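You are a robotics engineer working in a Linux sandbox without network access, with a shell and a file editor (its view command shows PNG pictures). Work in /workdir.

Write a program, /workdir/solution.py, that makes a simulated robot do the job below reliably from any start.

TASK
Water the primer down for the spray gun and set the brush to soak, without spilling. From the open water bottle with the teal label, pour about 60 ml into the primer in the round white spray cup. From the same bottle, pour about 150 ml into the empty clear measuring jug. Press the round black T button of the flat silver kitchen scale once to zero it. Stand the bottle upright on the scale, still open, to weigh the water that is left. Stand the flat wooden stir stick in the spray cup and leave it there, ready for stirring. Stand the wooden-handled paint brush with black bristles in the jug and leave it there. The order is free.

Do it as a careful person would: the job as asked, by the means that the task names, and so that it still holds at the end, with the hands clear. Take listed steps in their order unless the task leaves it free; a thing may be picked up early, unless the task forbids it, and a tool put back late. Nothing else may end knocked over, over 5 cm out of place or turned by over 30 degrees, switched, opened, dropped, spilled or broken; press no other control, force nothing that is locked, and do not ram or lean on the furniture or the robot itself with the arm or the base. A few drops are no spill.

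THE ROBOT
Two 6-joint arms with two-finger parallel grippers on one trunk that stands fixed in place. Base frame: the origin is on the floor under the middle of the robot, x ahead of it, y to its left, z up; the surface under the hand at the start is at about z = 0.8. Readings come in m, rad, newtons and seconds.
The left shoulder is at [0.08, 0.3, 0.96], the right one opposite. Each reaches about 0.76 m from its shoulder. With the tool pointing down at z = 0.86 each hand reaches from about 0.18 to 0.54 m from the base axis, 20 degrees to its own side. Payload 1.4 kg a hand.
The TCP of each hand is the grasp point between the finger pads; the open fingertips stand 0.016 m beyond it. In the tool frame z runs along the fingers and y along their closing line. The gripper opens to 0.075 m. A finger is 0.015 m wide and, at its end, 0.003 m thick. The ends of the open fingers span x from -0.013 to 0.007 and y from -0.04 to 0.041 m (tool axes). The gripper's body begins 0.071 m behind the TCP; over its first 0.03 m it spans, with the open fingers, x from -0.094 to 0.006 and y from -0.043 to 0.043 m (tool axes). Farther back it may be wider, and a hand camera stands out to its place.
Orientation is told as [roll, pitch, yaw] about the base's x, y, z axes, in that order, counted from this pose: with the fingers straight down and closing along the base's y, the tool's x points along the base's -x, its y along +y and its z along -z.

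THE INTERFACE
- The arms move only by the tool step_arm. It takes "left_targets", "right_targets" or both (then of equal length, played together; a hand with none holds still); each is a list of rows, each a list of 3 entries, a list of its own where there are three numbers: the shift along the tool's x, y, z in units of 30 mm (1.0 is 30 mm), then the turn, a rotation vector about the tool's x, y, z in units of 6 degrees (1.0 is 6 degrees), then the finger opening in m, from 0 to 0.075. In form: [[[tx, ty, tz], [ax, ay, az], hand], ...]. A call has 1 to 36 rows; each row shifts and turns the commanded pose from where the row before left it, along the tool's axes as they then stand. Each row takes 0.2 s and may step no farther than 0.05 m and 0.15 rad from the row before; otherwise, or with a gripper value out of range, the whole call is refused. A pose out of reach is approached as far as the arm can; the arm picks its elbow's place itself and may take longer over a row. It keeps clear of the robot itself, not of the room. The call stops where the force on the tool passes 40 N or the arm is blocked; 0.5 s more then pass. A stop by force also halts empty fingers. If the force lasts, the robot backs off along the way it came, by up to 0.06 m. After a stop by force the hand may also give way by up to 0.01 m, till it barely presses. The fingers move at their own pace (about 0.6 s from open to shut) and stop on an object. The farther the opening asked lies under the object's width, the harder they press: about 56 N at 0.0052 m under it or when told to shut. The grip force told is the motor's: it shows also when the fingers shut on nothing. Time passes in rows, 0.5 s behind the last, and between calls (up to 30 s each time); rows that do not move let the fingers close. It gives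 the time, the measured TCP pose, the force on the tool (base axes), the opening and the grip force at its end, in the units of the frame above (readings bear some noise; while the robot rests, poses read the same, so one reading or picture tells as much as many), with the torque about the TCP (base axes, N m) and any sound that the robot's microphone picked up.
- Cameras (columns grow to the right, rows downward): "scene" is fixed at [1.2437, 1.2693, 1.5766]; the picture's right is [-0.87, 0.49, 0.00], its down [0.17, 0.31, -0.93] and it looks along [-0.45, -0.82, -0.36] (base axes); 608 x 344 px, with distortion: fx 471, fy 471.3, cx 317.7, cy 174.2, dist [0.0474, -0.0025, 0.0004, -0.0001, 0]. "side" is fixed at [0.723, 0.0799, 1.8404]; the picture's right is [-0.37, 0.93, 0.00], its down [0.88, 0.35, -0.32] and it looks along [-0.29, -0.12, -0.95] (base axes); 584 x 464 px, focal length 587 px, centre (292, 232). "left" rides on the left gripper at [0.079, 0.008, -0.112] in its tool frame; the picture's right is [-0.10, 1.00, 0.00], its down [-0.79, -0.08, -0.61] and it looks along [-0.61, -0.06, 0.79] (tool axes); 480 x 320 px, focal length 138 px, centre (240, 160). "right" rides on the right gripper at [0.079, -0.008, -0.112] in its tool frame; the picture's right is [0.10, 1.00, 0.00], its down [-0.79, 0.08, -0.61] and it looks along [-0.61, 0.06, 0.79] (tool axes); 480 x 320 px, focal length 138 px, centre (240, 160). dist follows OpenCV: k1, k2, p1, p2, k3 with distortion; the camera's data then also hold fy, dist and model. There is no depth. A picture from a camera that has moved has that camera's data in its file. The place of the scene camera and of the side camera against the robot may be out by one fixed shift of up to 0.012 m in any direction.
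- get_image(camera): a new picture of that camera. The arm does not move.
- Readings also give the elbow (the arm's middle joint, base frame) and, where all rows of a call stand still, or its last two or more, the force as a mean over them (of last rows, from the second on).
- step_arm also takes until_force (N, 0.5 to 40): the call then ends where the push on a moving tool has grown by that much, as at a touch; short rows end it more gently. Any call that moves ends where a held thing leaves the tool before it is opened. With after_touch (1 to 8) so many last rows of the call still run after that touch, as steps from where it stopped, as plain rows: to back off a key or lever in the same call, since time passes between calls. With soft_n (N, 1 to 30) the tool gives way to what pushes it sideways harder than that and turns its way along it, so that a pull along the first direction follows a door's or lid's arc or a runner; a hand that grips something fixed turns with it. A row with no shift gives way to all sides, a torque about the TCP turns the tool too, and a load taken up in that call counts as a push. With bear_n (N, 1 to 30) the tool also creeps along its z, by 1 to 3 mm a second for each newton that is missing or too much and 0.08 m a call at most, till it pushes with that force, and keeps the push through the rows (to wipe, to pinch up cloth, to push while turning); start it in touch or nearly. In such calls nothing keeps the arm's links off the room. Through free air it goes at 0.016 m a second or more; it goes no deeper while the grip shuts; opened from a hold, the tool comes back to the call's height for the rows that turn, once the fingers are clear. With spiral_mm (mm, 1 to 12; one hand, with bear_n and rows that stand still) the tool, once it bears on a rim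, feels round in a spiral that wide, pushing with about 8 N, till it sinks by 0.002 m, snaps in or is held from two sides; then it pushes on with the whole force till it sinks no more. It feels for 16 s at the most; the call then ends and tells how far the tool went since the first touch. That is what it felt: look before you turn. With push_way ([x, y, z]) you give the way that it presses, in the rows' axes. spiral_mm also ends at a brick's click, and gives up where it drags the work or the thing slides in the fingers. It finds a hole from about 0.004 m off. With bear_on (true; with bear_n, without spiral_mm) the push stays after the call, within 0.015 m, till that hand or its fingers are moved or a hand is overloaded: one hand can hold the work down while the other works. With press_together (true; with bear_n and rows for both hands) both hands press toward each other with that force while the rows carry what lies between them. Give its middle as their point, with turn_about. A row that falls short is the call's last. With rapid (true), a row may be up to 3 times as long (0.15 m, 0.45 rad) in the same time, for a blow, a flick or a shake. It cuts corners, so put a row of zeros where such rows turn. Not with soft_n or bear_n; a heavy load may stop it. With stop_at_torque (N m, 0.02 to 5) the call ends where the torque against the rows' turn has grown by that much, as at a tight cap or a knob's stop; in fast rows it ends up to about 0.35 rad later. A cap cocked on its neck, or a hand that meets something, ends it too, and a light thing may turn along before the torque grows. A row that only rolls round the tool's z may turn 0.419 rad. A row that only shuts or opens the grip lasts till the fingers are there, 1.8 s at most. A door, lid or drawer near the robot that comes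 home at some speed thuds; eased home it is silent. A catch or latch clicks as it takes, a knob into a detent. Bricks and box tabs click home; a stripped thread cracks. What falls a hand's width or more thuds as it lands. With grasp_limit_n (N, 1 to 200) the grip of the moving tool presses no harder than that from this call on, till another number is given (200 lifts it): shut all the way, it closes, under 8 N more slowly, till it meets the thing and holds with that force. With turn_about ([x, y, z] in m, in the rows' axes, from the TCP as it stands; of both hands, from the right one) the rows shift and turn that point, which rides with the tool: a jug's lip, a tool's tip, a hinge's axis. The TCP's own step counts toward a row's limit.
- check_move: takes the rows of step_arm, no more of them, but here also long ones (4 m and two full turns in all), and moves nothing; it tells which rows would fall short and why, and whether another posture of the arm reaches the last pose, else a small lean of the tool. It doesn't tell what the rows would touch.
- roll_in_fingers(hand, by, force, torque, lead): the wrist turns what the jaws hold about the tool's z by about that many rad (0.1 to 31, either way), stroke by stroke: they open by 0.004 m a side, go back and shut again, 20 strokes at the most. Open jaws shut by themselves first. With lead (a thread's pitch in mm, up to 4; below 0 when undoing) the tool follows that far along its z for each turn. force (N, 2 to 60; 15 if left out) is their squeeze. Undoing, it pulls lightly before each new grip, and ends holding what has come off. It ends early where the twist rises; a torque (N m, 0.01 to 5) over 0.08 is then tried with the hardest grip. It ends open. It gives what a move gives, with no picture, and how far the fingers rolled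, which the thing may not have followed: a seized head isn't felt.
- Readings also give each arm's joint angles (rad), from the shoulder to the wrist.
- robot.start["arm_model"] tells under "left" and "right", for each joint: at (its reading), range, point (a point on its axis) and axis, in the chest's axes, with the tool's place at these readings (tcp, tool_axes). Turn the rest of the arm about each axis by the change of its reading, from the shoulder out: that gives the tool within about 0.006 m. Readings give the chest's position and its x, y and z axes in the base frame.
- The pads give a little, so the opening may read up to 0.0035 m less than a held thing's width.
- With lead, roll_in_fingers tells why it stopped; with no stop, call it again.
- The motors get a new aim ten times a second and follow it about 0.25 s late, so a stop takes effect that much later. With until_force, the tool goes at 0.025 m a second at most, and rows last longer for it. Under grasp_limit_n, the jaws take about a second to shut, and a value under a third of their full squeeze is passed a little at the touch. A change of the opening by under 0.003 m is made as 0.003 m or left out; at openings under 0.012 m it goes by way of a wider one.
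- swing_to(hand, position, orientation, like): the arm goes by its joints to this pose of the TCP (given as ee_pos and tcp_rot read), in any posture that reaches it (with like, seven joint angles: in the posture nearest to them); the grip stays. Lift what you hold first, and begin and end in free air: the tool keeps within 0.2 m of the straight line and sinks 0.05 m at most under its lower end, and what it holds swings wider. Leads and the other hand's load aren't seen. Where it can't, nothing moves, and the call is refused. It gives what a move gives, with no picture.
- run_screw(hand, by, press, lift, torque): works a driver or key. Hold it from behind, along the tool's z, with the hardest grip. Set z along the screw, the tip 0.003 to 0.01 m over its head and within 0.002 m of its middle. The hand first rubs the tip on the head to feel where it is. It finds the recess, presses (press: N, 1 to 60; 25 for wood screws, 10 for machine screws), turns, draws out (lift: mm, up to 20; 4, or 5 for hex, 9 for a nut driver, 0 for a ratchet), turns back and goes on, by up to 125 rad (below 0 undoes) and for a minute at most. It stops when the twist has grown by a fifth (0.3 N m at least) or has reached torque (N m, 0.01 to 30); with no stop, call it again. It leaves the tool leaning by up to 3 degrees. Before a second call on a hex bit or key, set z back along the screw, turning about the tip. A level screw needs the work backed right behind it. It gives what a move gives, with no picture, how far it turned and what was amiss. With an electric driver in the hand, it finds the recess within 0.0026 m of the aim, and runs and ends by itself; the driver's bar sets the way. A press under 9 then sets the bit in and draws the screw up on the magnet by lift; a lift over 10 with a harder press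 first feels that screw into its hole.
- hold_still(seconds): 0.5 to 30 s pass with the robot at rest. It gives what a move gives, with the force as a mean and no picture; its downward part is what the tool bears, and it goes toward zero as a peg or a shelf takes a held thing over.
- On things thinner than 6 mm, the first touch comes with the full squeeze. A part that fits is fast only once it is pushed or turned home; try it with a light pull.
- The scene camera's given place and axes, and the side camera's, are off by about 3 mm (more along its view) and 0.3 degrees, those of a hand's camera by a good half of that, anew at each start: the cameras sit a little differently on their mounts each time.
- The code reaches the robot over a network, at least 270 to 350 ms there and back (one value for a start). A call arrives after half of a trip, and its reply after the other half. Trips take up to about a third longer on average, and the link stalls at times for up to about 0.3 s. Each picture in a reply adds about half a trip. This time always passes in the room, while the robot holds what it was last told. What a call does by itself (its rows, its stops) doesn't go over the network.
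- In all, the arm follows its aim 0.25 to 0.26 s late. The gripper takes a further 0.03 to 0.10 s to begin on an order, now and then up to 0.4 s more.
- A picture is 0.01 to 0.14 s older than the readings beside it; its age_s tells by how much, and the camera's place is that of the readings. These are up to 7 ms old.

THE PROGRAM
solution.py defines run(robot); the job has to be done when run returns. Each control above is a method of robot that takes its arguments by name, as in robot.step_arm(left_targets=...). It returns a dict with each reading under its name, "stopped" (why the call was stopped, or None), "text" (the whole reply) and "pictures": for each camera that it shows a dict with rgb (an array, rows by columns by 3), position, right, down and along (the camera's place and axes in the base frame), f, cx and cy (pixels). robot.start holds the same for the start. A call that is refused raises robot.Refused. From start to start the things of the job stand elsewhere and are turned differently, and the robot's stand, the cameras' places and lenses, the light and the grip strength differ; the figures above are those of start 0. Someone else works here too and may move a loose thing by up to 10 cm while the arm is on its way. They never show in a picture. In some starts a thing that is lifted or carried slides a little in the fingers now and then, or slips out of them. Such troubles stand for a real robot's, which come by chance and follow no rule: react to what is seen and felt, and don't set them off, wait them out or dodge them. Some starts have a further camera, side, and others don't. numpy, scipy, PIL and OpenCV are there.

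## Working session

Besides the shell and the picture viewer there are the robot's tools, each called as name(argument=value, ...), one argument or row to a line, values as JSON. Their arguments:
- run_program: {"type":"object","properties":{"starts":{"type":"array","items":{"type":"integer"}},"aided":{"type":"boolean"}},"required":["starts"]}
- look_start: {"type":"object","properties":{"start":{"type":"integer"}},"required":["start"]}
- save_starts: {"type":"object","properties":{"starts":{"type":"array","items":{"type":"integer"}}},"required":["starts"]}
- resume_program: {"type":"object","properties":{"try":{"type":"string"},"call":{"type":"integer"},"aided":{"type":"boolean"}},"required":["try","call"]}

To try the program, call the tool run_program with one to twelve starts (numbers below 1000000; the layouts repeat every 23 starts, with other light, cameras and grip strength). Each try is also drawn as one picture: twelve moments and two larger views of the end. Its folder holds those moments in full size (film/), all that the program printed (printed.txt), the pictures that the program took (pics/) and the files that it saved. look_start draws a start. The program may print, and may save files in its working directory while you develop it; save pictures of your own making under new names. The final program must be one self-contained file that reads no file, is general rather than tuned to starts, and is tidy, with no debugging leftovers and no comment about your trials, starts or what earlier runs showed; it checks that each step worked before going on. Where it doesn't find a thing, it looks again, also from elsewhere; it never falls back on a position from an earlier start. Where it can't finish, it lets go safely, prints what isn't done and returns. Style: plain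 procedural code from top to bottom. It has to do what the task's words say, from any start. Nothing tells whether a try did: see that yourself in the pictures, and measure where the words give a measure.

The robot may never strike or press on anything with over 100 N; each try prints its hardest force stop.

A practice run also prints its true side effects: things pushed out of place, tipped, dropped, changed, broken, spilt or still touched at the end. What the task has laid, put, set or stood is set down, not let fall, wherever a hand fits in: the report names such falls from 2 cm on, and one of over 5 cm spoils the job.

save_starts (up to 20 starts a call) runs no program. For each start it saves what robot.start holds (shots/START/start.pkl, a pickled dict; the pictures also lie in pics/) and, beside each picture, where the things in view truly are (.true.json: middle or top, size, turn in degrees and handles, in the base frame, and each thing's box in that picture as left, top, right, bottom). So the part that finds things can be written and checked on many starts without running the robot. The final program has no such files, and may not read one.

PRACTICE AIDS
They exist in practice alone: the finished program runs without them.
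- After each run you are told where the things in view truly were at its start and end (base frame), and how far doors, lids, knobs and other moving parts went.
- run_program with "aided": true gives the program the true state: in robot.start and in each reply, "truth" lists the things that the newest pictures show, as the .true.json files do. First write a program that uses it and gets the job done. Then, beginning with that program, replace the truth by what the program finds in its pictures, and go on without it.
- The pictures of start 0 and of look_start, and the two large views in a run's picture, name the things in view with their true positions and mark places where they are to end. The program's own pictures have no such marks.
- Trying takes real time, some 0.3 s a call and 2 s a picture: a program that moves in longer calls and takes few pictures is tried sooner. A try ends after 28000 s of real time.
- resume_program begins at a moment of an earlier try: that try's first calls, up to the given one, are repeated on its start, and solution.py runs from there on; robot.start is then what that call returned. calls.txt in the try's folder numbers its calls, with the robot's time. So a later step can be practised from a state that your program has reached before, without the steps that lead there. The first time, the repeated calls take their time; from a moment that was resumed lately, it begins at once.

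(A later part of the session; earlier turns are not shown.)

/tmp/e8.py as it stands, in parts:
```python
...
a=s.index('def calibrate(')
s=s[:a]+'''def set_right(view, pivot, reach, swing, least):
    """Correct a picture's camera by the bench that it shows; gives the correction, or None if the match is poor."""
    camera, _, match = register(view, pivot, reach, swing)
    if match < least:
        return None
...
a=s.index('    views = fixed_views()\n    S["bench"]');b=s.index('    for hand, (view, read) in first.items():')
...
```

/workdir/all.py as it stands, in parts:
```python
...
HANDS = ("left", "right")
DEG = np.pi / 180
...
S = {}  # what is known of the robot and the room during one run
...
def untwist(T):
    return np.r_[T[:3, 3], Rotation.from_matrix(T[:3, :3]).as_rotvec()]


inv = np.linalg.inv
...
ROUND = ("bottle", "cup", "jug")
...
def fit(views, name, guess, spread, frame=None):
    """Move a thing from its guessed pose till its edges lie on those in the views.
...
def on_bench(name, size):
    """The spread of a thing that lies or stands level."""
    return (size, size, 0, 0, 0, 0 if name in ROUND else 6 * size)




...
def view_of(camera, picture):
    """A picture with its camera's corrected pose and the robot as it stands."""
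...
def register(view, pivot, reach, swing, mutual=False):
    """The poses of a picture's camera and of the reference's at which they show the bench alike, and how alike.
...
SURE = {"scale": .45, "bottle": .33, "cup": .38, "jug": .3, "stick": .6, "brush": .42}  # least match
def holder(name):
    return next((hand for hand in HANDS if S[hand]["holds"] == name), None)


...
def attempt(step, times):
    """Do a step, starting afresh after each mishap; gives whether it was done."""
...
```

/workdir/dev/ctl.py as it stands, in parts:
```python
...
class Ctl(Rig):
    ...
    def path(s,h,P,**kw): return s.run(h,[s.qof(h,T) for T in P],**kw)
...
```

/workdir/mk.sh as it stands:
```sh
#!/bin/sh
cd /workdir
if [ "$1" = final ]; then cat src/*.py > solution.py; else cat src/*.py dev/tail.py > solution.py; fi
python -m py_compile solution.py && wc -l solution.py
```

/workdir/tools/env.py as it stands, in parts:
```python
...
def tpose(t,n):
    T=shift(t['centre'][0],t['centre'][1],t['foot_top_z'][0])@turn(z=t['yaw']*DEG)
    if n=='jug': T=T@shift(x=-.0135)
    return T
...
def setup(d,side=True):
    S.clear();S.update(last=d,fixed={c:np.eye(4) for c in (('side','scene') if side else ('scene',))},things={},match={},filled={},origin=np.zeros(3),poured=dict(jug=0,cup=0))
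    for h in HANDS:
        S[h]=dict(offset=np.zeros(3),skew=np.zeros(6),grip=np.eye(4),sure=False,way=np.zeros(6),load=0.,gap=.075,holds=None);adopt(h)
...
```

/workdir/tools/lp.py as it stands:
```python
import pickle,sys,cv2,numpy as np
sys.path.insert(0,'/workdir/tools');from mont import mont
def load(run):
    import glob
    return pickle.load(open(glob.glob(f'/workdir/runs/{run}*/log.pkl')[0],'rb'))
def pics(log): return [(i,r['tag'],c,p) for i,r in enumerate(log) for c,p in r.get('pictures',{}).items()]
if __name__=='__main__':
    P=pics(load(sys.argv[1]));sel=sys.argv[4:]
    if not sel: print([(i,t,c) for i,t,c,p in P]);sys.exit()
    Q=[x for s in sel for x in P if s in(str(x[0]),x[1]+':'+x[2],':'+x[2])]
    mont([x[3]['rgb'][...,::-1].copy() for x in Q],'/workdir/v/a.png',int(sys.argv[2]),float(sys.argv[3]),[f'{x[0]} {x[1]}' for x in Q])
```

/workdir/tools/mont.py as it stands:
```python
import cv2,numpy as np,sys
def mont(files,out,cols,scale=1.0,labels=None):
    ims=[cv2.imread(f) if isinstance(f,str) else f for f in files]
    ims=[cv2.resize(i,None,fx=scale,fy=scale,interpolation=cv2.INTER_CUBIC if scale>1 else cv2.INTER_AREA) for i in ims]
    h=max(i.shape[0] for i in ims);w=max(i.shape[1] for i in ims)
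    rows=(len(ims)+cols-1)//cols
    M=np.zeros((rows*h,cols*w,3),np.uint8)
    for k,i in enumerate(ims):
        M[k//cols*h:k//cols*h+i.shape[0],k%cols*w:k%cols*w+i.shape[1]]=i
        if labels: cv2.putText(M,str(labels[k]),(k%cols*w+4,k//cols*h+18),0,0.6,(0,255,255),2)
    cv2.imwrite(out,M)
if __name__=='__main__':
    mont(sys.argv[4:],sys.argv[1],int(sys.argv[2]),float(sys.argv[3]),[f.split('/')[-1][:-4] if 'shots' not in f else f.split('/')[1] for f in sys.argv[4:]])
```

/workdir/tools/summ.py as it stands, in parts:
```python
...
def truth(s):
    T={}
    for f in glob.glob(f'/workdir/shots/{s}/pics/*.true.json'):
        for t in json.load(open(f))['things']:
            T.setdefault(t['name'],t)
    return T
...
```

run_program(
  starts=[4618,4626,4645,4632],
  aided=true,
)

```text
start 4618: the program ran to its end; ended at 829 s after 270 calls; force stops 0; side effects: none; picture: runs/047_start4618/film.png
truly, at the start (base frame, m): kitchen scale tare button middle [0.454, 0.275, 0.819], slid to -0.0 (shut 0.0, open 0.002); water bottle middle [0.776, 0.256, 0.9], turned 130.0 degrees; spray cup middle [0.493, 0.141, 0.859], turned 26.0 degrees; measuring jug middle [0.608, -0.044, 0.873], turned 176.0 degrees; kitchen scale pan top [0.558, 0.33, 0.818], turned -90.0 degrees; stir stick middle [0.373, 0.171, 0.802], turned -95.0 degrees; paint brush middle [0.419, -0.165, 0.808], turned -180.0 degrees; water bottle cap middle [0.41, 0.37, 0.805], turned -90.0 degrees; kitchen scale middle [0.54, 0.33, 0.809], turned -90.0 degrees
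truly, at the end (base frame, m): kitchen scale tare button middle [0.454, 0.275, 0.819], slid to -0.0 (shut 0.0, open 0.002); water bottle middle [0.564, 0.328, 0.918], turned 151.0 degrees; spray cup middle [0.493, 0.141, 0.859], turned 26.0 degrees; measuring jug middle [0.609, -0.043, 0.873], turned 175.0 degrees; kitchen scale pan top [0.558, 0.33, 0.818], turned -90.0 degrees; stir stick middle [0.531, 0.116, 0.937], turned 147.0 degrees; paint brush middle [0.653, -0.025, 0.909], turned -151.0 degrees; water bottle cap middle [0.41, 0.37, 0.805], turned -90.0 degrees; kitchen scale middle [0.54, 0.33, 0.809], turned -90.0 degrees
truly, parts that move: kitchen scale tare button slides from 0 (shut) to 2 (open) mm: -0 at the start, -0 to 2 on the way, -0 at the end
By the scale, the jug got 144 ml and the cup 59 ml.

start 4626: the program ran to its end; ended at 779 s after 254 calls; force stops 0; side effects: none; picture: runs/047_start4626/film.png
truly, at the start (base frame, m): kitchen scale tare button middle [0.404, 0.175, 0.819], slid to -0.0 (shut 0.0, open 0.002); water bottle middle [0.697, 0.063, 0.9], turned 111.0 degrees; spray cup middle [0.543, 0.034, 0.86], turned -18.0 degrees; measuring jug middle [0.568, -0.154, 0.873], turned 2.0 degrees; kitchen scale pan top [0.508, 0.23, 0.818], turned -90.0 degrees; stir stick middle [0.37, 0.03, 0.802], turned -90.0 degrees; paint brush middle [0.369, -0.265, 0.808], turned -180.0 degrees; water bottle cap middle [0.36, 0.27, 0.805], turned -90.0 degrees; kitchen scale middle [0.49, 0.23, 0.809], turned -90.0 degrees
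truly, at the end (base frame, m): kitchen scale tare button middle [0.404, 0.175, 0.819], slid to -0.0 (shut 0.0, open 0.002); water bottle middle [0.53, 0.256, 0.918], turned 148.0 degrees; spray cup middle [0.543, 0.034, 0.86], turned -18.0 degrees; measuring jug middle [0.569, -0.155, 0.873], turned 2.0 degrees; kitchen scale pan top [0.508, 0.23, 0.818], turned -90.0 degrees; stir stick middle [0.586, 0.041, 0.936], turned -168.0 degrees; paint brush middle [0.567, -0.14, 0.9], turned -131.0 degrees; water bottle cap middle [0.36, 0.27, 0.805], turned -90.0 degrees; kitchen scale middle [0.49, 0.23, 0.809], turned -90.0 degrees
truly, parts that move: kitchen scale tare button slides from 0 (shut) to 2 (open) mm: -0 at the start, -0 to 1.5 on the way, -0 at the end
By the scale, the jug got 145 ml and the cup 56 ml.

start 4645: the program ran to its end; ended at 6643 s after 1294 calls; force stops 0; side effects: none; picture: runs/047_start4645/film.png
truly, at the start (base frame, m): kitchen scale tare button middle [0.504, 0.125, 0.819], slid to -0.0 (shut 0.0, open 0.002); water bottle middle [0.765, 0.062, 0.9], turned 140.0 degrees; spray cup middle [0.6, -0.022, 0.859], turned -87.0 degrees; measuring jug middle [0.624, -0.197, 0.872], turned -15.0 degrees; kitchen scale pan top [0.608, 0.18, 0.818], turned -90.0 degrees; stir stick middle [0.469, -0.099, 0.802], turned 77.0 degrees; paint brush middle [0.469, -0.315, 0.808], turned -180.0 degrees; water bottle cap middle [0.46, 0.22, 0.805], turned -90.0 degrees; kitchen scale middle [0.59, 0.18, 0.809], turned -90.0 degrees
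truly, at the end (base frame, m): kitchen scale tare button middle [0.504, 0.125, 0.819], slid to -0.0 (shut 0.0, open 0.002); water bottle middle [0.765, 0.062, 0.9], turned 140.0 degrees; spray cup middle [0.6, -0.022, 0.859], turned -87.0 degrees; measuring jug middle [0.624, -0.197, 0.872], turned -15.0 degrees; kitchen scale pan top [0.608, 0.18, 0.818], turned -90.0 degrees; stir stick middle [0.469, -0.099, 0.802], turned 77.0 degrees; paint brush middle [0.469, -0.315, 0.808], turned -180.0 degrees; water bottle cap middle [0.46, 0.22, 0.805], turned -90.0 degrees
truly, parts that move: kitchen scale tare button slides from 0 (shut) to 2 (open) mm: -0 at the start, -0 to -0 on the way, -0 at the end
Mishap: the cup is nowhere to be seen
Mishap: the jug is nowhere to be seen
Mishap: the jug is nowhere to be seen
Mishap: the jug is nowhere to be seen
Mishap: the jug is nowhere to be seen
Mishap: the jug is nowhere to be seen
Mishap: the jug is nowhere to be seen
Mishap: the jug is nowhere to be seen
Not done: zeroing the scale
Mishap: the jug is nowhere to be seen
Mishap: the jug is nowhere to be seen
Mishap: the jug is nowhere to be seen
Mishap: the jug is nowhere to be seen
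Mishap: the jug is nowhere to be seen
Mishap: the jug is nowhere to be seen
Mishap: the jug is nowhere to be seen
Mishap: the jug is nowhere to be seen
Not done: pouring and weighing the water
Mishap: the jug is nowhere to be seen
Mishap: the jug is nowhere to be seen
Mishap: the jug is nowhere to be seen
Mishap: the jug is nowhere to be seen
Mishap: the jug is nowhere to be seen
Mishap: the jug is nowhere to be seen
Mishap: the jug is nowhere to be seen
Mishap: the jug is nowhere to be seen
Not done: standing the stick in the cup
Mishap: the jug is nowhere to be seen
Mishap: the jug is nowhere to be seen
Mishap: the jug is nowhere to be seen
Mishap: the jug is nowhere to be seen
Mishap: the jug is nowhere to be seen
Mishap: the jug is nowhere to be seen
Mishap: the jug is nowhere to be seen
Mishap: the jug is nowhere to be seen
Not done: standing the brush in the jug
Mishap: the jug is nowhere to be seen
Mishap: the jug is nowhere to be seen
Mishap: the jug is nowhere to be seen
Mishap: the jug is nowhere to be seen
Mishap: the jug is nowhere to be seen
Mishap: the jug is nowhere to be seen
Mishap: the jug is nowhere to be seen
Mishap: the jug is nowhere to be seen
Not done: leaving the bottle on the scale
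By the scale, the jug got 0 ml and the cup 0 ml.

start 4632: the program ran to its end; ended at 940 s after 310 calls; force stops 0; side effects: none; picture: runs/047_start4632/film.png
truly, at the start (base frame, m): kitchen scale tare button middle [0.404, 0.225, 0.819], slid to -0.0 (shut 0.0, open 0.002); water bottle middle [0.753, 0.195, 0.9], turned -165.0 degrees; spray cup middle [0.551, 0.07, 0.86], turned -41.0 degrees; measuring jug middle [0.52, -0.125, 0.872], turned -90.0 degrees; kitchen scale pan top [0.508, 0.28, 0.818], turned -90.0 degrees; stir stick middle [0.37, 0.08, 0.802], turned -90.0 degrees; paint brush middle [0.369, -0.215, 0.808], turned -180.0 degrees; water bottle cap middle [0.36, 0.32, 0.805], turned -90.0 degrees; kitchen scale middle [0.49, 0.28, 0.809], turned -90.0 degrees
truly, at the end (base frame, m): kitchen scale tare button middle [0.404, 0.225, 0.819], slid to -0.0 (shut 0.0, open 0.002); water bottle middle [0.519, 0.293, 0.917], turned -38.0 degrees; spray cup middle [0.551, 0.07, 0.86], turned -41.0 degrees; measuring jug middle [0.52, -0.125, 0.872], turned -90.0 degrees; kitchen scale pan top [0.508, 0.28, 0.818], turned -90.0 degrees; stir stick middle [0.594, 0.064, 0.936], turned 173.0 degrees; paint brush middle [0.525, -0.086, 0.901], turned -119.0 degrees; water bottle cap middle [0.36, 0.32, 0.805], turned -90.0 degrees; kitchen scale middle [0.49, 0.28, 0.809], turned -90.0 degrees
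truly, parts that move: kitchen scale tare button slides from 0 (shut) to 2 (open) mm: -0 at the start, -0 to 1.9 on the way, -0 at the end
Mishap: the cup is not seen where it was
By the scale, the jug got 148 ml and the cup 65 ml.
```

```bash
cd /workdir; grep -E "^ *(reg|survey)" runs/047_start4645/out.txt | head -14 | cut -c1-200; cat > tools/x2.py <<'E'
from env import *
f='/workdir/runs/047_start4645';L=pickle.load(open(f+'/log.pkl','rb'));d=L[0];setup(d);side=view_of('side',d['pictures']['side'])
J=[j for j,r in enumerate(L) if r['tag']=='get_image'][:5];ims=[]
T=truth(4645) if os.path.exists('/workdir/shots/4645') else L[0]['tr']
for j in J:
    S['last']=L[j]['read'];h=list(L[j]['pictures'])[0];v=view_of(h,L[j]['pictures'][h])
    S['reference']=side;P,_,q=register(v,v['T'][:3,3],.008,.07 if h in HANDS else .006);print(h,round(q,2),((P-v['T'])[:3,3]*1e3).round(),(untwist(P@inv(v['T']))[3:]/DEG).round(1),v['T'][:3,3]);v['T']=P
    r=fit([v],'jug',tpose(T['measuring jug'],'jug'),on_bench('jug',.008));print('  jug',np.round(r[1:],2),r[0][:2,3])
    ims.append(cv2.resize(v['rgb'][...,::-1],(480,320)))
cv2.imwrite('v/a.png',np.vstack([np.hstack(ims[:3]),np.hstack(ims[3:]+[cv2.resize(side['rgb'][...,::-1],(480,320))])]))
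E
python tools/x2.py
```

```text
 reg right14 q=0.49 [ 0 -4  3] [ 2.3  2.6 -1.6]
 reg scene17 q=0.17 [4 4 3] [-0.2  0.1  0.2]
 reg left0 q=0.40 [-3  8  4] [-1.5  0.8  3.8]
 reg right0 q=0.33 [8 9 3] [-0.2  2.8 -1.7]
 reg left19 q=0.54 [-5  8 15] [ 0.7 -0.9  0.3]
 reg right23 q=0.48 [ -7 -12   7] [ 0.8 -0.2 -0.4]
 survey sca 0.74/128>0.74[ 4 16] bot 0.34/199>0.34[14 13] cup 0.33/162>0.34 jug 0.19/182>0.19 sti 0.85/140>0.85[ 5 13] bru 0.41/98>0.41 ['scale', 'bottle', 'stick']
 reg left28 q=0.55 [-6  9 13] [ 0.6 -1.2  0.2]
 reg right32 q=0.51 [ -7 -12   8] [ 0.8 -0.2 -0.4]
 survey sca 0.72/129[ 4 16] bot 0.43/200[ 2 17] cup 0.35/161>0.35 jug 0.18/182>0.18 sti 0.85/140[ 5 14] bru 0.44/98>0.44[ 4 28] ['brush']
 reg left38 q=0.94 [ -3 -20  -3] [ 3.7 -0.8  0.1]
 reg right44 q=0.81 [-11  -6   4] [-0.4 -0.7  0.4]
 survey sca 0.72/132[ 4 16] bot 0.49/210[ 0 13] cup 0.37/154>0.37 jug 0.28/188>0.28 sti 0.86/137[ 5 13] bru 0.43/93[ 3 19] 
 reg left50 q=0.53 [-4  9 14] [ 0.6 -0.9  0.2]
left 0.56 [ 18.   3. -14.] [-0.   2.7  0.8] [ 0.286 -0.007  1.306]
  jug [ 0.36 61.04] [ 0.608 -0.195]
right 0.41 [13. -3. -6.] [ 1.8  4.  -1.9] [ 0.42  -0.307  1.302]
  jug [ 0.31 63.32] [ 0.609 -0.197]
scene 0.38 [  2. -11.   3.] [-0.1 -0.1 -0.1] [1.066 0.938 1.517]
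  jug [ 0.26 58.84] [ 0.613 -0.187]
left 0.43 [ 8.  4. -3.] [-3.6  1.9  1. ] [0.419 0.306 1.303]
  jug [ 0.3  65.53] [ 0.607 -0.19 ]
right 0.38 [11. -2. -6.] [ 1.7  3.8 -2. ] [ 0.42  -0.307  1.303]
  jug [ 0.3  63.36] [ 0.608 -0.197]
```

View /workdir/v/a.png

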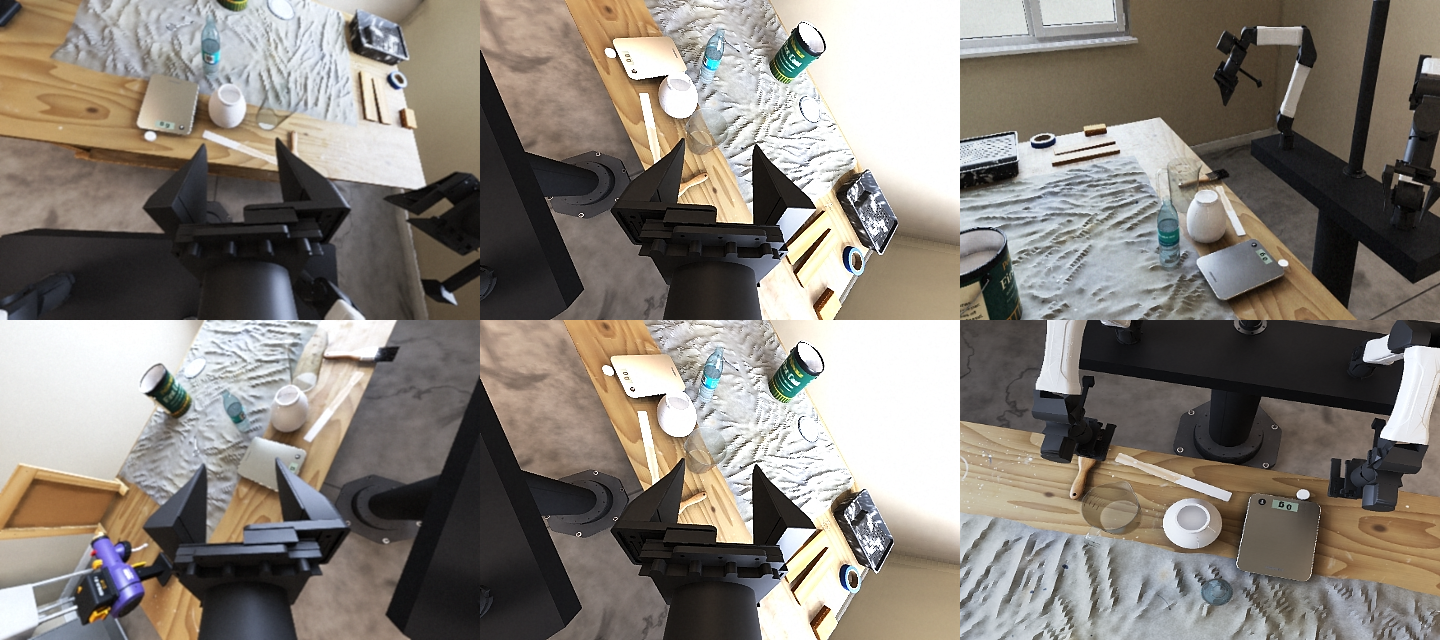

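```bash
cd /workdir && cat > /tmp/e9.py <<'E'
import sys
sys.path.insert(0,'tools'); from sub import sub
sub('E','''def fixed_views():''','''def least_match(name, views):
    """The match that is sure; a chance likeness of a tall thing fades as more views are added."""
    return SURE[name] * (min(2 / len(views), 1) ** .5 if name in ROUND else 1)


def fixed_views():''')
sub('E','''        known, match = S["things"].get(name), 0.0
''','''        known, match, least = S["things"].get(name), 0.0, least_match(name, views)
''')
sub('E','if match < max(SURE[name], .88','if match < max(least, .88')
sub('E','if better > max(SURE[name], match + .04)','if better > max(least, match + .04)')
sub('E','if match >= SURE[name]:','if match >= least:')
sub('G','''    lost = [name for name in S["things"] if not holder(name) and S["match"][name] < .7 * SURE[name]]''',
'''    lost = [name for name in S["things"] if not holder(name) and S["match"][name] < .7 * least_match(name, views)]''')
sub('G','''    for what, step in steps.items():
        if not attempt(step, 8):
            print("Not done:", what)
            attempt(put_back, 3)
''','''    safe = True
    for what, step in steps.items():
        if not (safe and attempt(step, 8)):
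            print("Not done:", what)
            attempt(put_back, 3)
            safe = all(name in S["things"] for name in ROUND)
''')
E
python /tmp/e9.py && ./mk.sh
```

```text
1681 solution.py
```

run_program(
  starts=[4645,4800,4803,4806,4811,4815],
  aided=true,
)

```text
start 4645: the program ran to its end; ended at 857 s after 277 calls; force stops 0; side effects: none; picture: runs/048_start4645/film.png
truly, at the start (base frame, m): kitchen scale tare button middle [0.504, 0.125, 0.819], slid to -0.0 (shut 0.0, open 0.002); water bottle middle [0.765, 0.062, 0.9], turned 140.0 degrees; spray cup middle [0.6, -0.022, 0.859], turned -87.0 degrees; measuring jug middle [0.624, -0.197, 0.872], turned -15.0 degrees; kitchen scale pan top [0.608, 0.18, 0.818], turned -90.0 degrees; stir stick middle [0.469, -0.099, 0.802], turned 77.0 degrees; paint brush middle [0.469, -0.315, 0.808], turned -180.0 degrees; water bottle cap middle [0.46, 0.22, 0.805], turned -90.0 degrees; kitchen scale middle [0.59, 0.18, 0.809], turned -90.0 degrees
truly, at the end (base frame, m): kitchen scale tare button middle [0.504, 0.125, 0.819], slid to -0.0 (shut 0.0, open 0.002); water bottle middle [0.612, 0.182, 0.917], turned 159.0 degrees; spray cup middle [0.6, -0.022, 0.859], turned -87.0 degrees; measuring jug middle [0.624, -0.197, 0.872], turned -15.0 degrees; kitchen scale pan top [0.608, 0.18, 0.818], turned -90.0 degrees; stir stick middle [0.644, -0.014, 0.937], turned -169.0 degrees; paint brush middle [0.633, -0.164, 0.91], turned -130.0 degrees; water bottle cap middle [0.46, 0.22, 0.805], turned -90.0 degrees
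truly, parts that move: kitchen scale tare button slides from 0 (shut) to 2 (open) mm: -0 at the start, -0 to 2 on the way, -0 at the end
Mishap: the cup is not seen where it was
Mishap: the brush is not seen where it was
By the scale, the jug got 142 ml and the cup 56 ml.

start 4800: the program ran to its end; ended at 1995 s after 410 calls; force stops 0; side effects: water bottle tipped; spilled 9 ml or g; spilled 187 ml, which were soaked up; something was spilt; picture: runs/048_start4800/film.png
truly, at the start (base frame, m): kitchen scale tare button middle [0.404, 0.225, 0.819], slid to -0.0 (shut 0.0, open 0.002); water bottle middle [0.788, 0.203, 0.9], turned -49.0 degrees; spray cup middle [0.562, 0.072, 0.86], turned 12.0 degrees; measuring jug middle [0.562, -0.193, 0.873], turned 90.0 degrees; kitchen scale pan top [0.508, 0.28, 0.818], turned -90.0 degrees; stir stick middle [0.37, 0.08, 0.802], turned -90.0 degrees; paint brush middle [0.369, -0.215, 0.808], turned -180.0 degrees; water bottle cap middle [0.36, 0.32, 0.805], turned -90.0 degrees; kitchen scale middle [0.49, 0.28, 0.809], turned -90.0 degrees
truly, at the end (base frame, m): kitchen scale tare button middle [0.404, 0.225, 0.819], slid to -0.0 (shut 0.0, open 0.002); water bottle middle [0.553, 0.337, 0.848], turned -37.0 degrees; spray cup middle [0.562, 0.072, 0.86], turned 12.0 degrees; measuring jug middle [0.562, -0.193, 0.873], turned 90.0 degrees; kitchen scale pan top [0.508, 0.28, 0.818], turned -90.0 degrees; stir stick middle [0.37, 0.08, 0.802], turned -90.0 degrees; paint brush middle [0.369, -0.215, 0.808], turned -180.0 degrees; water bottle cap middle [0.36, 0.32, 0.805], turned -90.0 degrees; kitchen scale middle [0.49, 0.28, 0.809], turned -90.0 degrees
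truly, parts that move: kitchen scale tare button slides from 0 (shut) to 2 (open) mm: -0 at the start, -0 to 2 on the way, -0 at the end
Mishap: the jug is nowhere to be seen
Mishap: the jug is nowhere to be seen
Mishap: the jug is nowhere to be seen
Mishap: the jug is nowhere to be seen
Mishap: the jug is nowhere to be seen
Mishap: the bottle is not seen where it was
Mishap: the bottle is not seen where it was
Mishap: the fingers missed the bottle
Mishap: the bottle is nowhere to be seen
Mishap: the bottle is nowhere to be seen
Mishap: the bottle is nowhere to be seen
Mishap: the bottle is nowhere to be seen
Mishap: the bottle is nowhere to be seen
Not done: pouring and weighing the water
Not done: standing the stick in the cup
Not done: standing the brush in the jug
Not done: leaving the bottle on the scale
By the scale, the jug got 0 ml and the cup 0 ml.

start 4803: the program ran to its end; ended at 899 s after 280 calls; force stops 0; side effects: none; picture: runs/048_start4803/film.png
truly, at the start (base frame, m): kitchen scale tare button middle [0.454, 0.175, 0.819], slid to -0.0 (shut 0.0, open 0.002); water bottle middle [0.743, 0.012, 0.9], turned 46.0 degrees; spray cup middle [0.567, 0.011, 0.859], turned 76.0 degrees; measuring jug middle [0.57, -0.175, 0.872], turned -90.0 degrees; kitchen scale pan top [0.558, 0.23, 0.818], turned -90.0 degrees; stir stick middle [0.394, -0.02, 0.802], turned 80.0 degrees; paint brush middle [0.419, -0.265, 0.808], turned -180.0 degrees; water bottle cap middle [0.41, 0.27, 0.805], turned -90.0 degrees; kitchen scale middle [0.54, 0.23, 0.809], turned -90.0 degrees
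truly, at the end (base frame, m): kitchen scale tare button middle [0.454, 0.175, 0.819], slid to -0.0 (shut 0.0, open 0.002); water bottle middle [0.562, 0.237, 0.918], turned 37.0 degrees; spray cup middle [0.567, 0.011, 0.859], turned 76.0 degrees; measuring jug middle [0.57, -0.174, 0.872], turned -90.0 degrees; kitchen scale pan top [0.558, 0.23, 0.818], turned -90.0 degrees; stir stick middle [0.611, 0.001, 0.936], turned 168.0 degrees; paint brush middle [0.59, -0.126, 0.91], turned -123.0 degrees; water bottle cap middle [0.41, 0.27, 0.805], turned -90.0 degrees; kitchen scale middle [0.54, 0.23, 0.809], turned -90.0 degrees
truly, parts that move: kitchen scale tare button slides from 0 (shut) to 2 (open) mm: -0 at the start, -0 to 2 on the way, -0 at the end
Mishap: the scale is not seen where it was
By the scale, the jug got 144 ml and the cup 57 ml.

start 4806: the program ran to its end; ended at 1404 s after 279 calls; force stops 0; side effects: none; picture: runs/048_start4806/film.png
truly, at the start (base frame, m): kitchen scale tare button middle [0.504, 0.125, 0.819], slid to -0.0 (shut 0.0, open 0.002); water bottle middle [0.765, 0.062, 0.9], turned 140.0 degrees; spray cup middle [0.6, -0.022, 0.859], turned -87.0 degrees; measuring jug middle [0.624, -0.197, 0.872], turned -15.0 degrees; kitchen scale pan top [0.608, 0.18, 0.818], turned -90.0 degrees; stir stick middle [0.469, -0.099, 0.802], turned 77.0 degrees; paint brush middle [0.469, -0.315, 0.808], turned -180.0 degrees; water bottle cap middle [0.46, 0.22, 0.805], turned -90.0 degrees; kitchen scale middle [0.59, 0.18, 0.809], turned -90.0 degrees
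truly, at the end (base frame, m): kitchen scale tare button middle [0.504, 0.125, 0.819], slid to -0.0 (shut 0.0, open 0.002); water bottle middle [0.765, 0.062, 0.9], turned 140.0 degrees; spray cup middle [0.6, -0.022, 0.859], turned -87.0 degrees; measuring jug middle [0.624, -0.197, 0.872], turned -15.0 degrees; kitchen scale pan top [0.608, 0.18, 0.818], turned -90.0 degrees; stir stick middle [0.469, -0.099, 0.802], turned 77.0 degrees; paint brush middle [0.469, -0.315, 0.808], turned -180.0 degrees; water bottle cap middle [0.46, 0.22, 0.805], turned -90.0 degrees
truly, parts that move: kitchen scale tare button slides from 0 (shut) to 2 (open) mm: -0 at the start, -0 to 2 on the way, -0 at the end
Mishap: the button did not click
Mishap: the jug is nowhere to be seen
Mishap: the jug is nowhere to be seen
Mishap: the jug is nowhere to be seen
Mishap: the jug is nowhere to be seen
Mishap: the jug is nowhere to be seen
Mishap: the jug is nowhere to be seen
Mishap: the jug is nowhere to be seen
Not done: zeroing the scale
Not done: pouring and weighing the water
Not done: standing the stick in the cup
Not done: standing the brush in the jug
Not done: leaving the bottle on the scale
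By the scale, the jug got 0 ml and the cup 0 ml.

start 4811: the program ran to its end; ended at 987 s after 221 calls; force stops 0; side effects: none; picture: runs/048_start4811/film.png
truly, at the start (base frame, m): kitchen scale tare button middle [0.404, 0.175, 0.819], slid to -0.0 (shut 0.0, open 0.002); water bottle middle [0.701, 0.051, 0.9], turned -78.0 degrees; spray cup middle [0.539, 0.014, 0.86], turned -108.0 degrees; measuring jug middle [0.532, -0.161, 0.873], turned -179.0 degrees; kitchen scale pan top [0.508, 0.23, 0.818], turned -90.0 degrees; stir stick middle [0.396, -0.037, 0.802], turned 98.0 degrees; paint brush middle [0.369, -0.265, 0.808], turned -180.0 degrees; water bottle cap middle [0.36, 0.27, 0.805], turned -90.0 degrees; kitchen scale middle [0.49, 0.23, 0.809], turned -90.0 degrees
truly, at the end (base frame, m): kitchen scale tare button middle [0.404, 0.175, 0.819], slid to -0.0 (shut 0.0, open 0.002); water bottle middle [0.51, 0.228, 0.917], turned -87.0 degrees; spray cup middle [0.539, 0.014, 0.86], turned -108.0 degrees; measuring jug middle [0.532, -0.161, 0.873], turned -179.0 degrees; kitchen scale pan top [0.508, 0.23, 0.818], turned -90.0 degrees; stir stick middle [0.396, -0.037, 0.802], turned 98.0 degrees; paint brush middle [0.369, -0.265, 0.808], turned -180.0 degrees; water bottle cap middle [0.36, 0.27, 0.805], turned -90.0 degrees; kitchen scale middle [0.49, 0.23, 0.809], turned -90.0 degrees
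truly, parts that move: kitchen scale tare button slides from 0 (shut) to 2 (open) mm: -0 at the start, -0 to 2 on the way, -0 at the end; gun battery latch turns from 0 (shut) to 45 (open) degrees: -0 at the start, -0 to -0 on the way, -0 at the end
Mishap: the jug is not seen where it was
Mishap: the jug is nowhere to be seen
Mishap: the jug is nowhere to be seen
Mishap: the jug is nowhere to be seen
Mishap: the jug is nowhere to be seen
Mishap: the jug is nowhere to be seen
Mishap: the jug is nowhere to be seen
Mishap: the jug is nowhere to be seen
Not done: pouring and weighing the water
Not done: standing the stick in the cup
Not done: standing the brush in the jug
Not done: leaving the bottle on the scale
By the scale, the jug got 0 ml and the cup 0 ml.

start 4815: the program ran to its end; ended at 895 s after 263 calls; force stops 0; side effects: none; picture: runs/048_start4815/film.png
truly, at the start (base frame, m): kitchen scale tare button middle [0.354, 0.075, 0.819], slid to -0.0 (shut 0.0, open 0.002); water bottle middle [0.688, 0.101, 0.9], turned 180.0 degrees; spray cup middle [0.466, -0.057, 0.859], turned -90.0 degrees; measuring jug middle [0.483, -0.216, 0.872], turned 5.0 degrees; kitchen scale pan top [0.458, 0.13, 0.818], turned -90.0 degrees; stir stick middle [0.277, -0.093, 0.802], turned -96.0 degrees; paint brush middle [0.319, -0.365, 0.808], turned -180.0 degrees; water bottle cap middle [0.31, 0.17, 0.805], turned -90.0 degrees; kitchen scale middle [0.44, 0.13, 0.809], turned -90.0 degrees
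truly, at the end (base frame, m): kitchen scale tare button middle [0.354, 0.075, 0.819], slid to -0.0 (shut 0.0, open 0.002); water bottle middle [0.458, 0.138, 0.918], turned 158.0 degrees; spray cup middle [0.466, -0.057, 0.859], turned -90.0 degrees; measuring jug middle [0.483, -0.216, 0.872], turned 5.0 degrees; kitchen scale pan top [0.458, 0.13, 0.818], turned -90.0 degrees; stir stick middle [0.641, -0.707, 0.814], turned 123.0 degrees; paint brush middle [0.486, -0.232, 0.901], turned 156.0 degrees; water bottle cap middle [0.31, 0.17, 0.805], turned -90.0 degrees; kitchen scale middle [0.44, 0.13, 0.809], turned -90.0 degrees
truly, parts that move: kitchen scale tare button slides from 0 (shut) to 2 (open) mm: -0 at the start, -0 to 2 on the way, -0 at the end
Mishap: no room to pour
Mishap: no room to pour
Mishap: no room to pour
Mishap: no room to pour
Mishap: no room to pour
Mishap: no room to pour
Mishap: no room to pour
Mishap: no room to pour
Not done: pouring and weighing the water
By the scale, the jug got 145 ml and the cup 0 ml.
```

```bash
cd /workdir; f=runs/048_start4815/out.txt; grep -E "^ *(reg|survey)" $f | head -8 | cut -c1-190; grep -nE "plan .*cost [0-9]{3}" $f | head -3; n=$(grep -n "stand_in stick" $f | head -1 | cut -d: -f1); tail -n +$n $f | grep -vE "^ *(fit .* scene|plan|> park)" | head -42 | cut -c1-165
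```

```text
 reg right14 q=0.70 [-3  3  5] [-1.1 -1.6  0.9]
 reg scene17 q=0.30 [5 3 4] [-0.2 -0.4  0.2]
 reg left0 q=0.58 [ 0 18  1] [-0.7  0.4  0.5]
 reg right0 q=0.50 [-1  2 -1] [-0.6 -1.2  2. ]
 reg left19 q=0.66 [-4  1  6] [ 0.5 -0.6  0.1]
 reg right23 q=0.70 [ 1 -2  7] [ 0.7  0.3 -0.1]
 survey sca 0.54/171>0.54[-1 14] bot 0.63/244>0.63[ 5 16] cup 0.37/200>0.38[  89 -510] jug 0.24/180>0.24 sti 0.66/211>0.67[ 0 11] bru 0.19/43>0.43[2 5] ['scale', 'bottle', 'cup', 'stick', 'b
 reg left28 q=0.64 [-1  2  8] [ 0.5 -0.3  0. ]
268: plan [-2.363  0.017  0.049  0.039  0.   ] cost 6007.57
284: plan [-2.363  0.017  0.049  0.039  0.   ] cost 6005.23
298: plan [-2.363  0.017  0.049  0.039  0.   ] cost 5974.21
> stand_in stick cup #169 t=614.5 real=1152
 > take_flat stick cup #169 t=614.5 real=1152
  > pick right stick #169 t=614.5 real=1153
     r #169 n=33 at [ 0.278 -0.085  0.876] err [ 0  1 -2] [0.2 0.2 0.1] op 0.044 0.1 F [0.0, -1.3, 0.7]
   survey sca 0.70/61[-1 14] bot 0.51/125[-2  3] cup 0.39/46[  87 -509] jug 0.35/73 sti 0.35/61[1 6] bru 0.35/43[ 2 10] 
   reg right171 q=0.34 [ 0 -4  0] [-0.3 -0.6 -0.3]
   cal right None [-4  3  0] [-1.4 -1.3 -1.7] q=0.34
   fit stick right171 q=0.98 w=90 moved [0 0 0] [ 0.   0.  -0.3] | vs truth [1 6 0] tilt 0.0/0
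     r #172 n=6 at [ 0.278 -0.085  0.841] err [ 0  0 -1] [ 0.  -0.2  0.3] op 0.044 0.2 F [0.8, -0.4, 2.2]
   reg right173 q=0.28 [ 1 -1  1] [-0.3  0.2  0.1]
   cal right None [-4  3  0] [-1.4 -1.3 -1.7] q=0.28
   fit stick right173 q=0.97 w=79 moved [ 0 -2  0] [ 0.  0. -0.] | vs truth [1 4 0] tilt 0.0/0
     r #174 n=7 at [ 0.278 -0.087  0.809] err [-1  1  7] [ 0.  -0.1  0.1] op 0.044 0.1 F [1.0, 0.9, 9.5]
     r #175 n=1 at [ 0.278 -0.087  0.81 ] err [-2  1  7] [ 0.2  0.1 -0. ] op 0.0269 37.0 F [0.1, 1.6, 8.5]
     r #176 n=3 at [ 0.278 -0.087  0.81 ] err [-2  1  7] [ 0.2  0.1 -0. ] op 0.0269 36.7 F [-0.2, 0.8, 8.6]
     r #177 n=3 at [ 0.275 -0.087  0.814] err [-2  0  4] [0.2 0.3 0.1] op 0.0269 37.0 F [4.6, 3.9, 0.1]
     r #178 n=10 at [ 0.275 -0.087  0.866] err [-2 -1  0] [-0.2  0.6  0.1] op 0.0269 36.6 F [-0.3, -1.4, -2.4]
   fit stick right179 q=0.95 w=60 moved [-1 -2  3] [-1.4 -1.4  0. ] | vs truth [1 2 4] tilt 2.8/0
   fit stick right179 q=0.93 w=60 moved [ -2 -13   3] [ 0.  -1.6 -0. ] | vs truth [2 3 4] tilt 2.1/0
   fit stick right179 q=0.95 w=60 moved [ 0 -1  1] [-0.5  0.2  0. ] | vs truth [1 2 5] tilt 2.2/0
   fit stick right179 q=0.95 w=60 moved [0 9 3] [ 0.  -1.5  0. ] | vs truth [1 1 5] tilt 2.1/0
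   fit stick right179 q=0.96 w=60 moved [0 0 1] [-0.4  0.4  0. ] | vs truth [1 1 5] tilt 1.9/0
   fit stick right179 q=0.91 w=60 moved [-1  3 -1] [ 0.  -3.7 -0. ] | vs truth [ 5 43  0] tilt 4.2/0
   fit stick right179 q=0.92 w=60 moved [0 0 0] [0.1 0.1 0. ] | vs truth [ 5 43  0] tilt 4.1/0
   fit stick right179 q=0.81 w=60 moved [ 0 16  4] [ 0. -1.  0.] | vs truth [  0 -16   6] tilt 1.6/0
   fit stick right179 q=0.95 w=59 moved [ 1 15  0] [ 0.   0.4 -0. ] | vs truth [ 1 -1  6] tilt 1.2/0
   r #181 n=72 at [ 0.558 -0.575  1.115] err [1 0 0] [-0.3  0.1  0.2] op 0.0269 36.8 F [-1.9, 1.7, -1.2]
 survey sca 0.73/61[-1 14] bot 0.55/125[-2  3] cup 0.39/46[  87 -509] jug 0.35/73 bru 0.35/43[ 2 10] 
 fit stick right183 q=0.71 w=56 moved [-2  0 -1] [0.2 0.3 1.2] | vs truth [-2  1  3] tilt 82.6/83
 fit stick right183 q=0.71 w=58 moved [ -1  -1 -11] [0.  0.5 0. ] | vs truth [ 0 -1  4] tilt 82.8/83
 fit stick right183 q=0.72 w=58 moved [ 0 -1  0] [ 0.1 -0.5 -0.1] | vs truth [ 0 -2  5] tilt 82.2/83
 fit stick right183 q=0.71 w=54 moved [ 0 -2 12] [0.  3.4 0.1] | vs truth [-1 -1  4] tilt 85.6/83
 fit stick right183 q=0.70 w=55 moved [0 0 0] [ 0.3 -0.7 -0.1] | vs truth [-1 -1  4] tilt 84.9/83
 fit stick right183 q=0.73 w=48 moved [-4  4  1] [0.  6.7 0.2] | vs truth [-2  1 40] tilt 89.0/83
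 fit stick right183 q=0.73 w=48 moved [0 1 0] [0.  0.8 0.4] | vs truth [-2  2 40] tilt 89.8/83
 fit stick right183 q=0.57 w=58 moved [ 1 -4 17] [0.  3.3 0.1] | vs truth [ -2   0 -15] tilt 85.6/83
 fit stick right183 q=0.62 w=57 moved [ 1 -2 17] [ 0.5 -0.7 -0.1] | vs truth [-1 -1  2] tilt 84.9/83
   r #184 n=4 at [ 0.555 -0.576  1.106] err [ 0 -1 -5] [0.2 0.9 0.2] op 0.0269 36.7 F [1.5, -1.0, -2.2]
   r #186 n=3 at [ 0.553 -0.579  1.108] err [0 0 0] [0.1 0.2 0.1] op 0.0269 37.2 F [5.3, -2.2, 1.5]
   r #187 n=12 at [ 0.553 -0.579  1.071] err [-1 -1 -4] [0.1 0.8 0.1] op 0.0269 36.6 F [0.9, -0.2, 1.4]
   r #188 n=18 at [ 0.557 -0.585  0.971] err [-2 -1 -3] [0.1 0.7 0. ] op 0.0269 36.8 F [0.8, 0.0, 1.9]
   r #189 n=5 at [ 0.557 -0.585  0.971] err [-1 -1 -4] [0.1 0.6 0.1] op 0.0269 36.6 F [0.6, -0.2, 1.4]
```

```bash
cd /workdir && for s in 4800 4806 4811; do echo == $s; grep -E "^ *(reg|survey)" runs/048_start$s/out.txt | head -10 | cut -c1-175 | sed 's/^ *//' | awk '/^reg/{printf "%s %s; ",$2,$3;next}{print}'; done
```

```text
== 4800
right14 q=0.69; scene17 q=0.17; left0 q=0.37; right0 q=0.57; left19 q=0.61; right23 q=0.68; survey sca 0.17/157>0.51[-18  13] bot 0.36/203>0.36[-8 29] cup 0.38/187>0.38[-8 16] jug 0.23/187>0.24 sti 0.61/201>0.61[-11   7] bru 0.52/162>0.52[0 7] ['scale', 'bottle', 'c
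left28 q=0.60; right32 q=0.67; survey sca 0.51/128[-19   8] bot 0.35/203[-8 29] cup 0.38/187[-8 16] jug 0.22/187>0.24 sti 0.61/203[-11   7] bru 0.52/164[0 7] 
== 4806
right14 q=0.53; scene17 q=0.13; left0 q=0.30; right0 q=0.37; left19 q=0.29; right23 q=0.51; survey sca 0.67/106>0.67[1 9] bot 0.21/162>0.37[-4  9] cup 0.33/112>0.34 jug 0.16/117>0.22 sti 0.61/85>0.61[9 7] bru 0.03/34>0.43[-2 14] ['scale', 'bottle', 'stick', 'brush']
left28 q=0.30; right32 q=0.52; survey sca 0.69/105[0 9] bot 0.38/161[-4  9] cup 0.32/112>0.34 jug 0.16/117>0.22 sti 0.60/84[8 5] bru 0.43/50[-2 13] 
== 4811
right14 q=0.69; scene17 q=0.24; left0 q=0.54; right0 q=0.51; left19 q=0.58; right23 q=0.68; survey sca 0.65/156>0.65[17  3] bot 0.63/247>0.63[15  2] cup 0.46/193>0.46[14 -1] jug 0.25/196>0.25 sti 0.82/190>0.82[13  3] bru 0.36/146>0.40 ['scale', 'bottle', 'cup', 'jug
left28 q=0.58; right32 q=0.67; survey sca 0.64/155[17  3] bot 0.63/247[15  2] cup 0.45/192[14 -1] jug 0.23/197>0.23 sti 0.82/190[13  3] bru 0.37/142>0.40 
```

```bash
cd /workdir && ls && ls dev && wc -l src/*.py && cat mk.sh
```

```text
__pycache__
all.py
dev
mk.sh
pics
runs
shots
solution.py
src
start0
tools
v
__pycache__
cam.py
ctl.py
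exp_dip.py
kin.py
noside
reg.py
tail.py
   79 src/a_head.py
  155 src/b_arm.py
  307 src/c_see.py
  112 src/d_reg.py
  127 src/e_find.py
  156 src/f_plan.py
  656 src/g_task.py
 1592 total
#!/bin/sh
cd /workdir
if [ "$1" = final ]; then cat src/*.py > solution.py; else cat src/*.py dev/tail.py > solution.py; fi
python -m py_compile solution.py && wc -l solution.py
```

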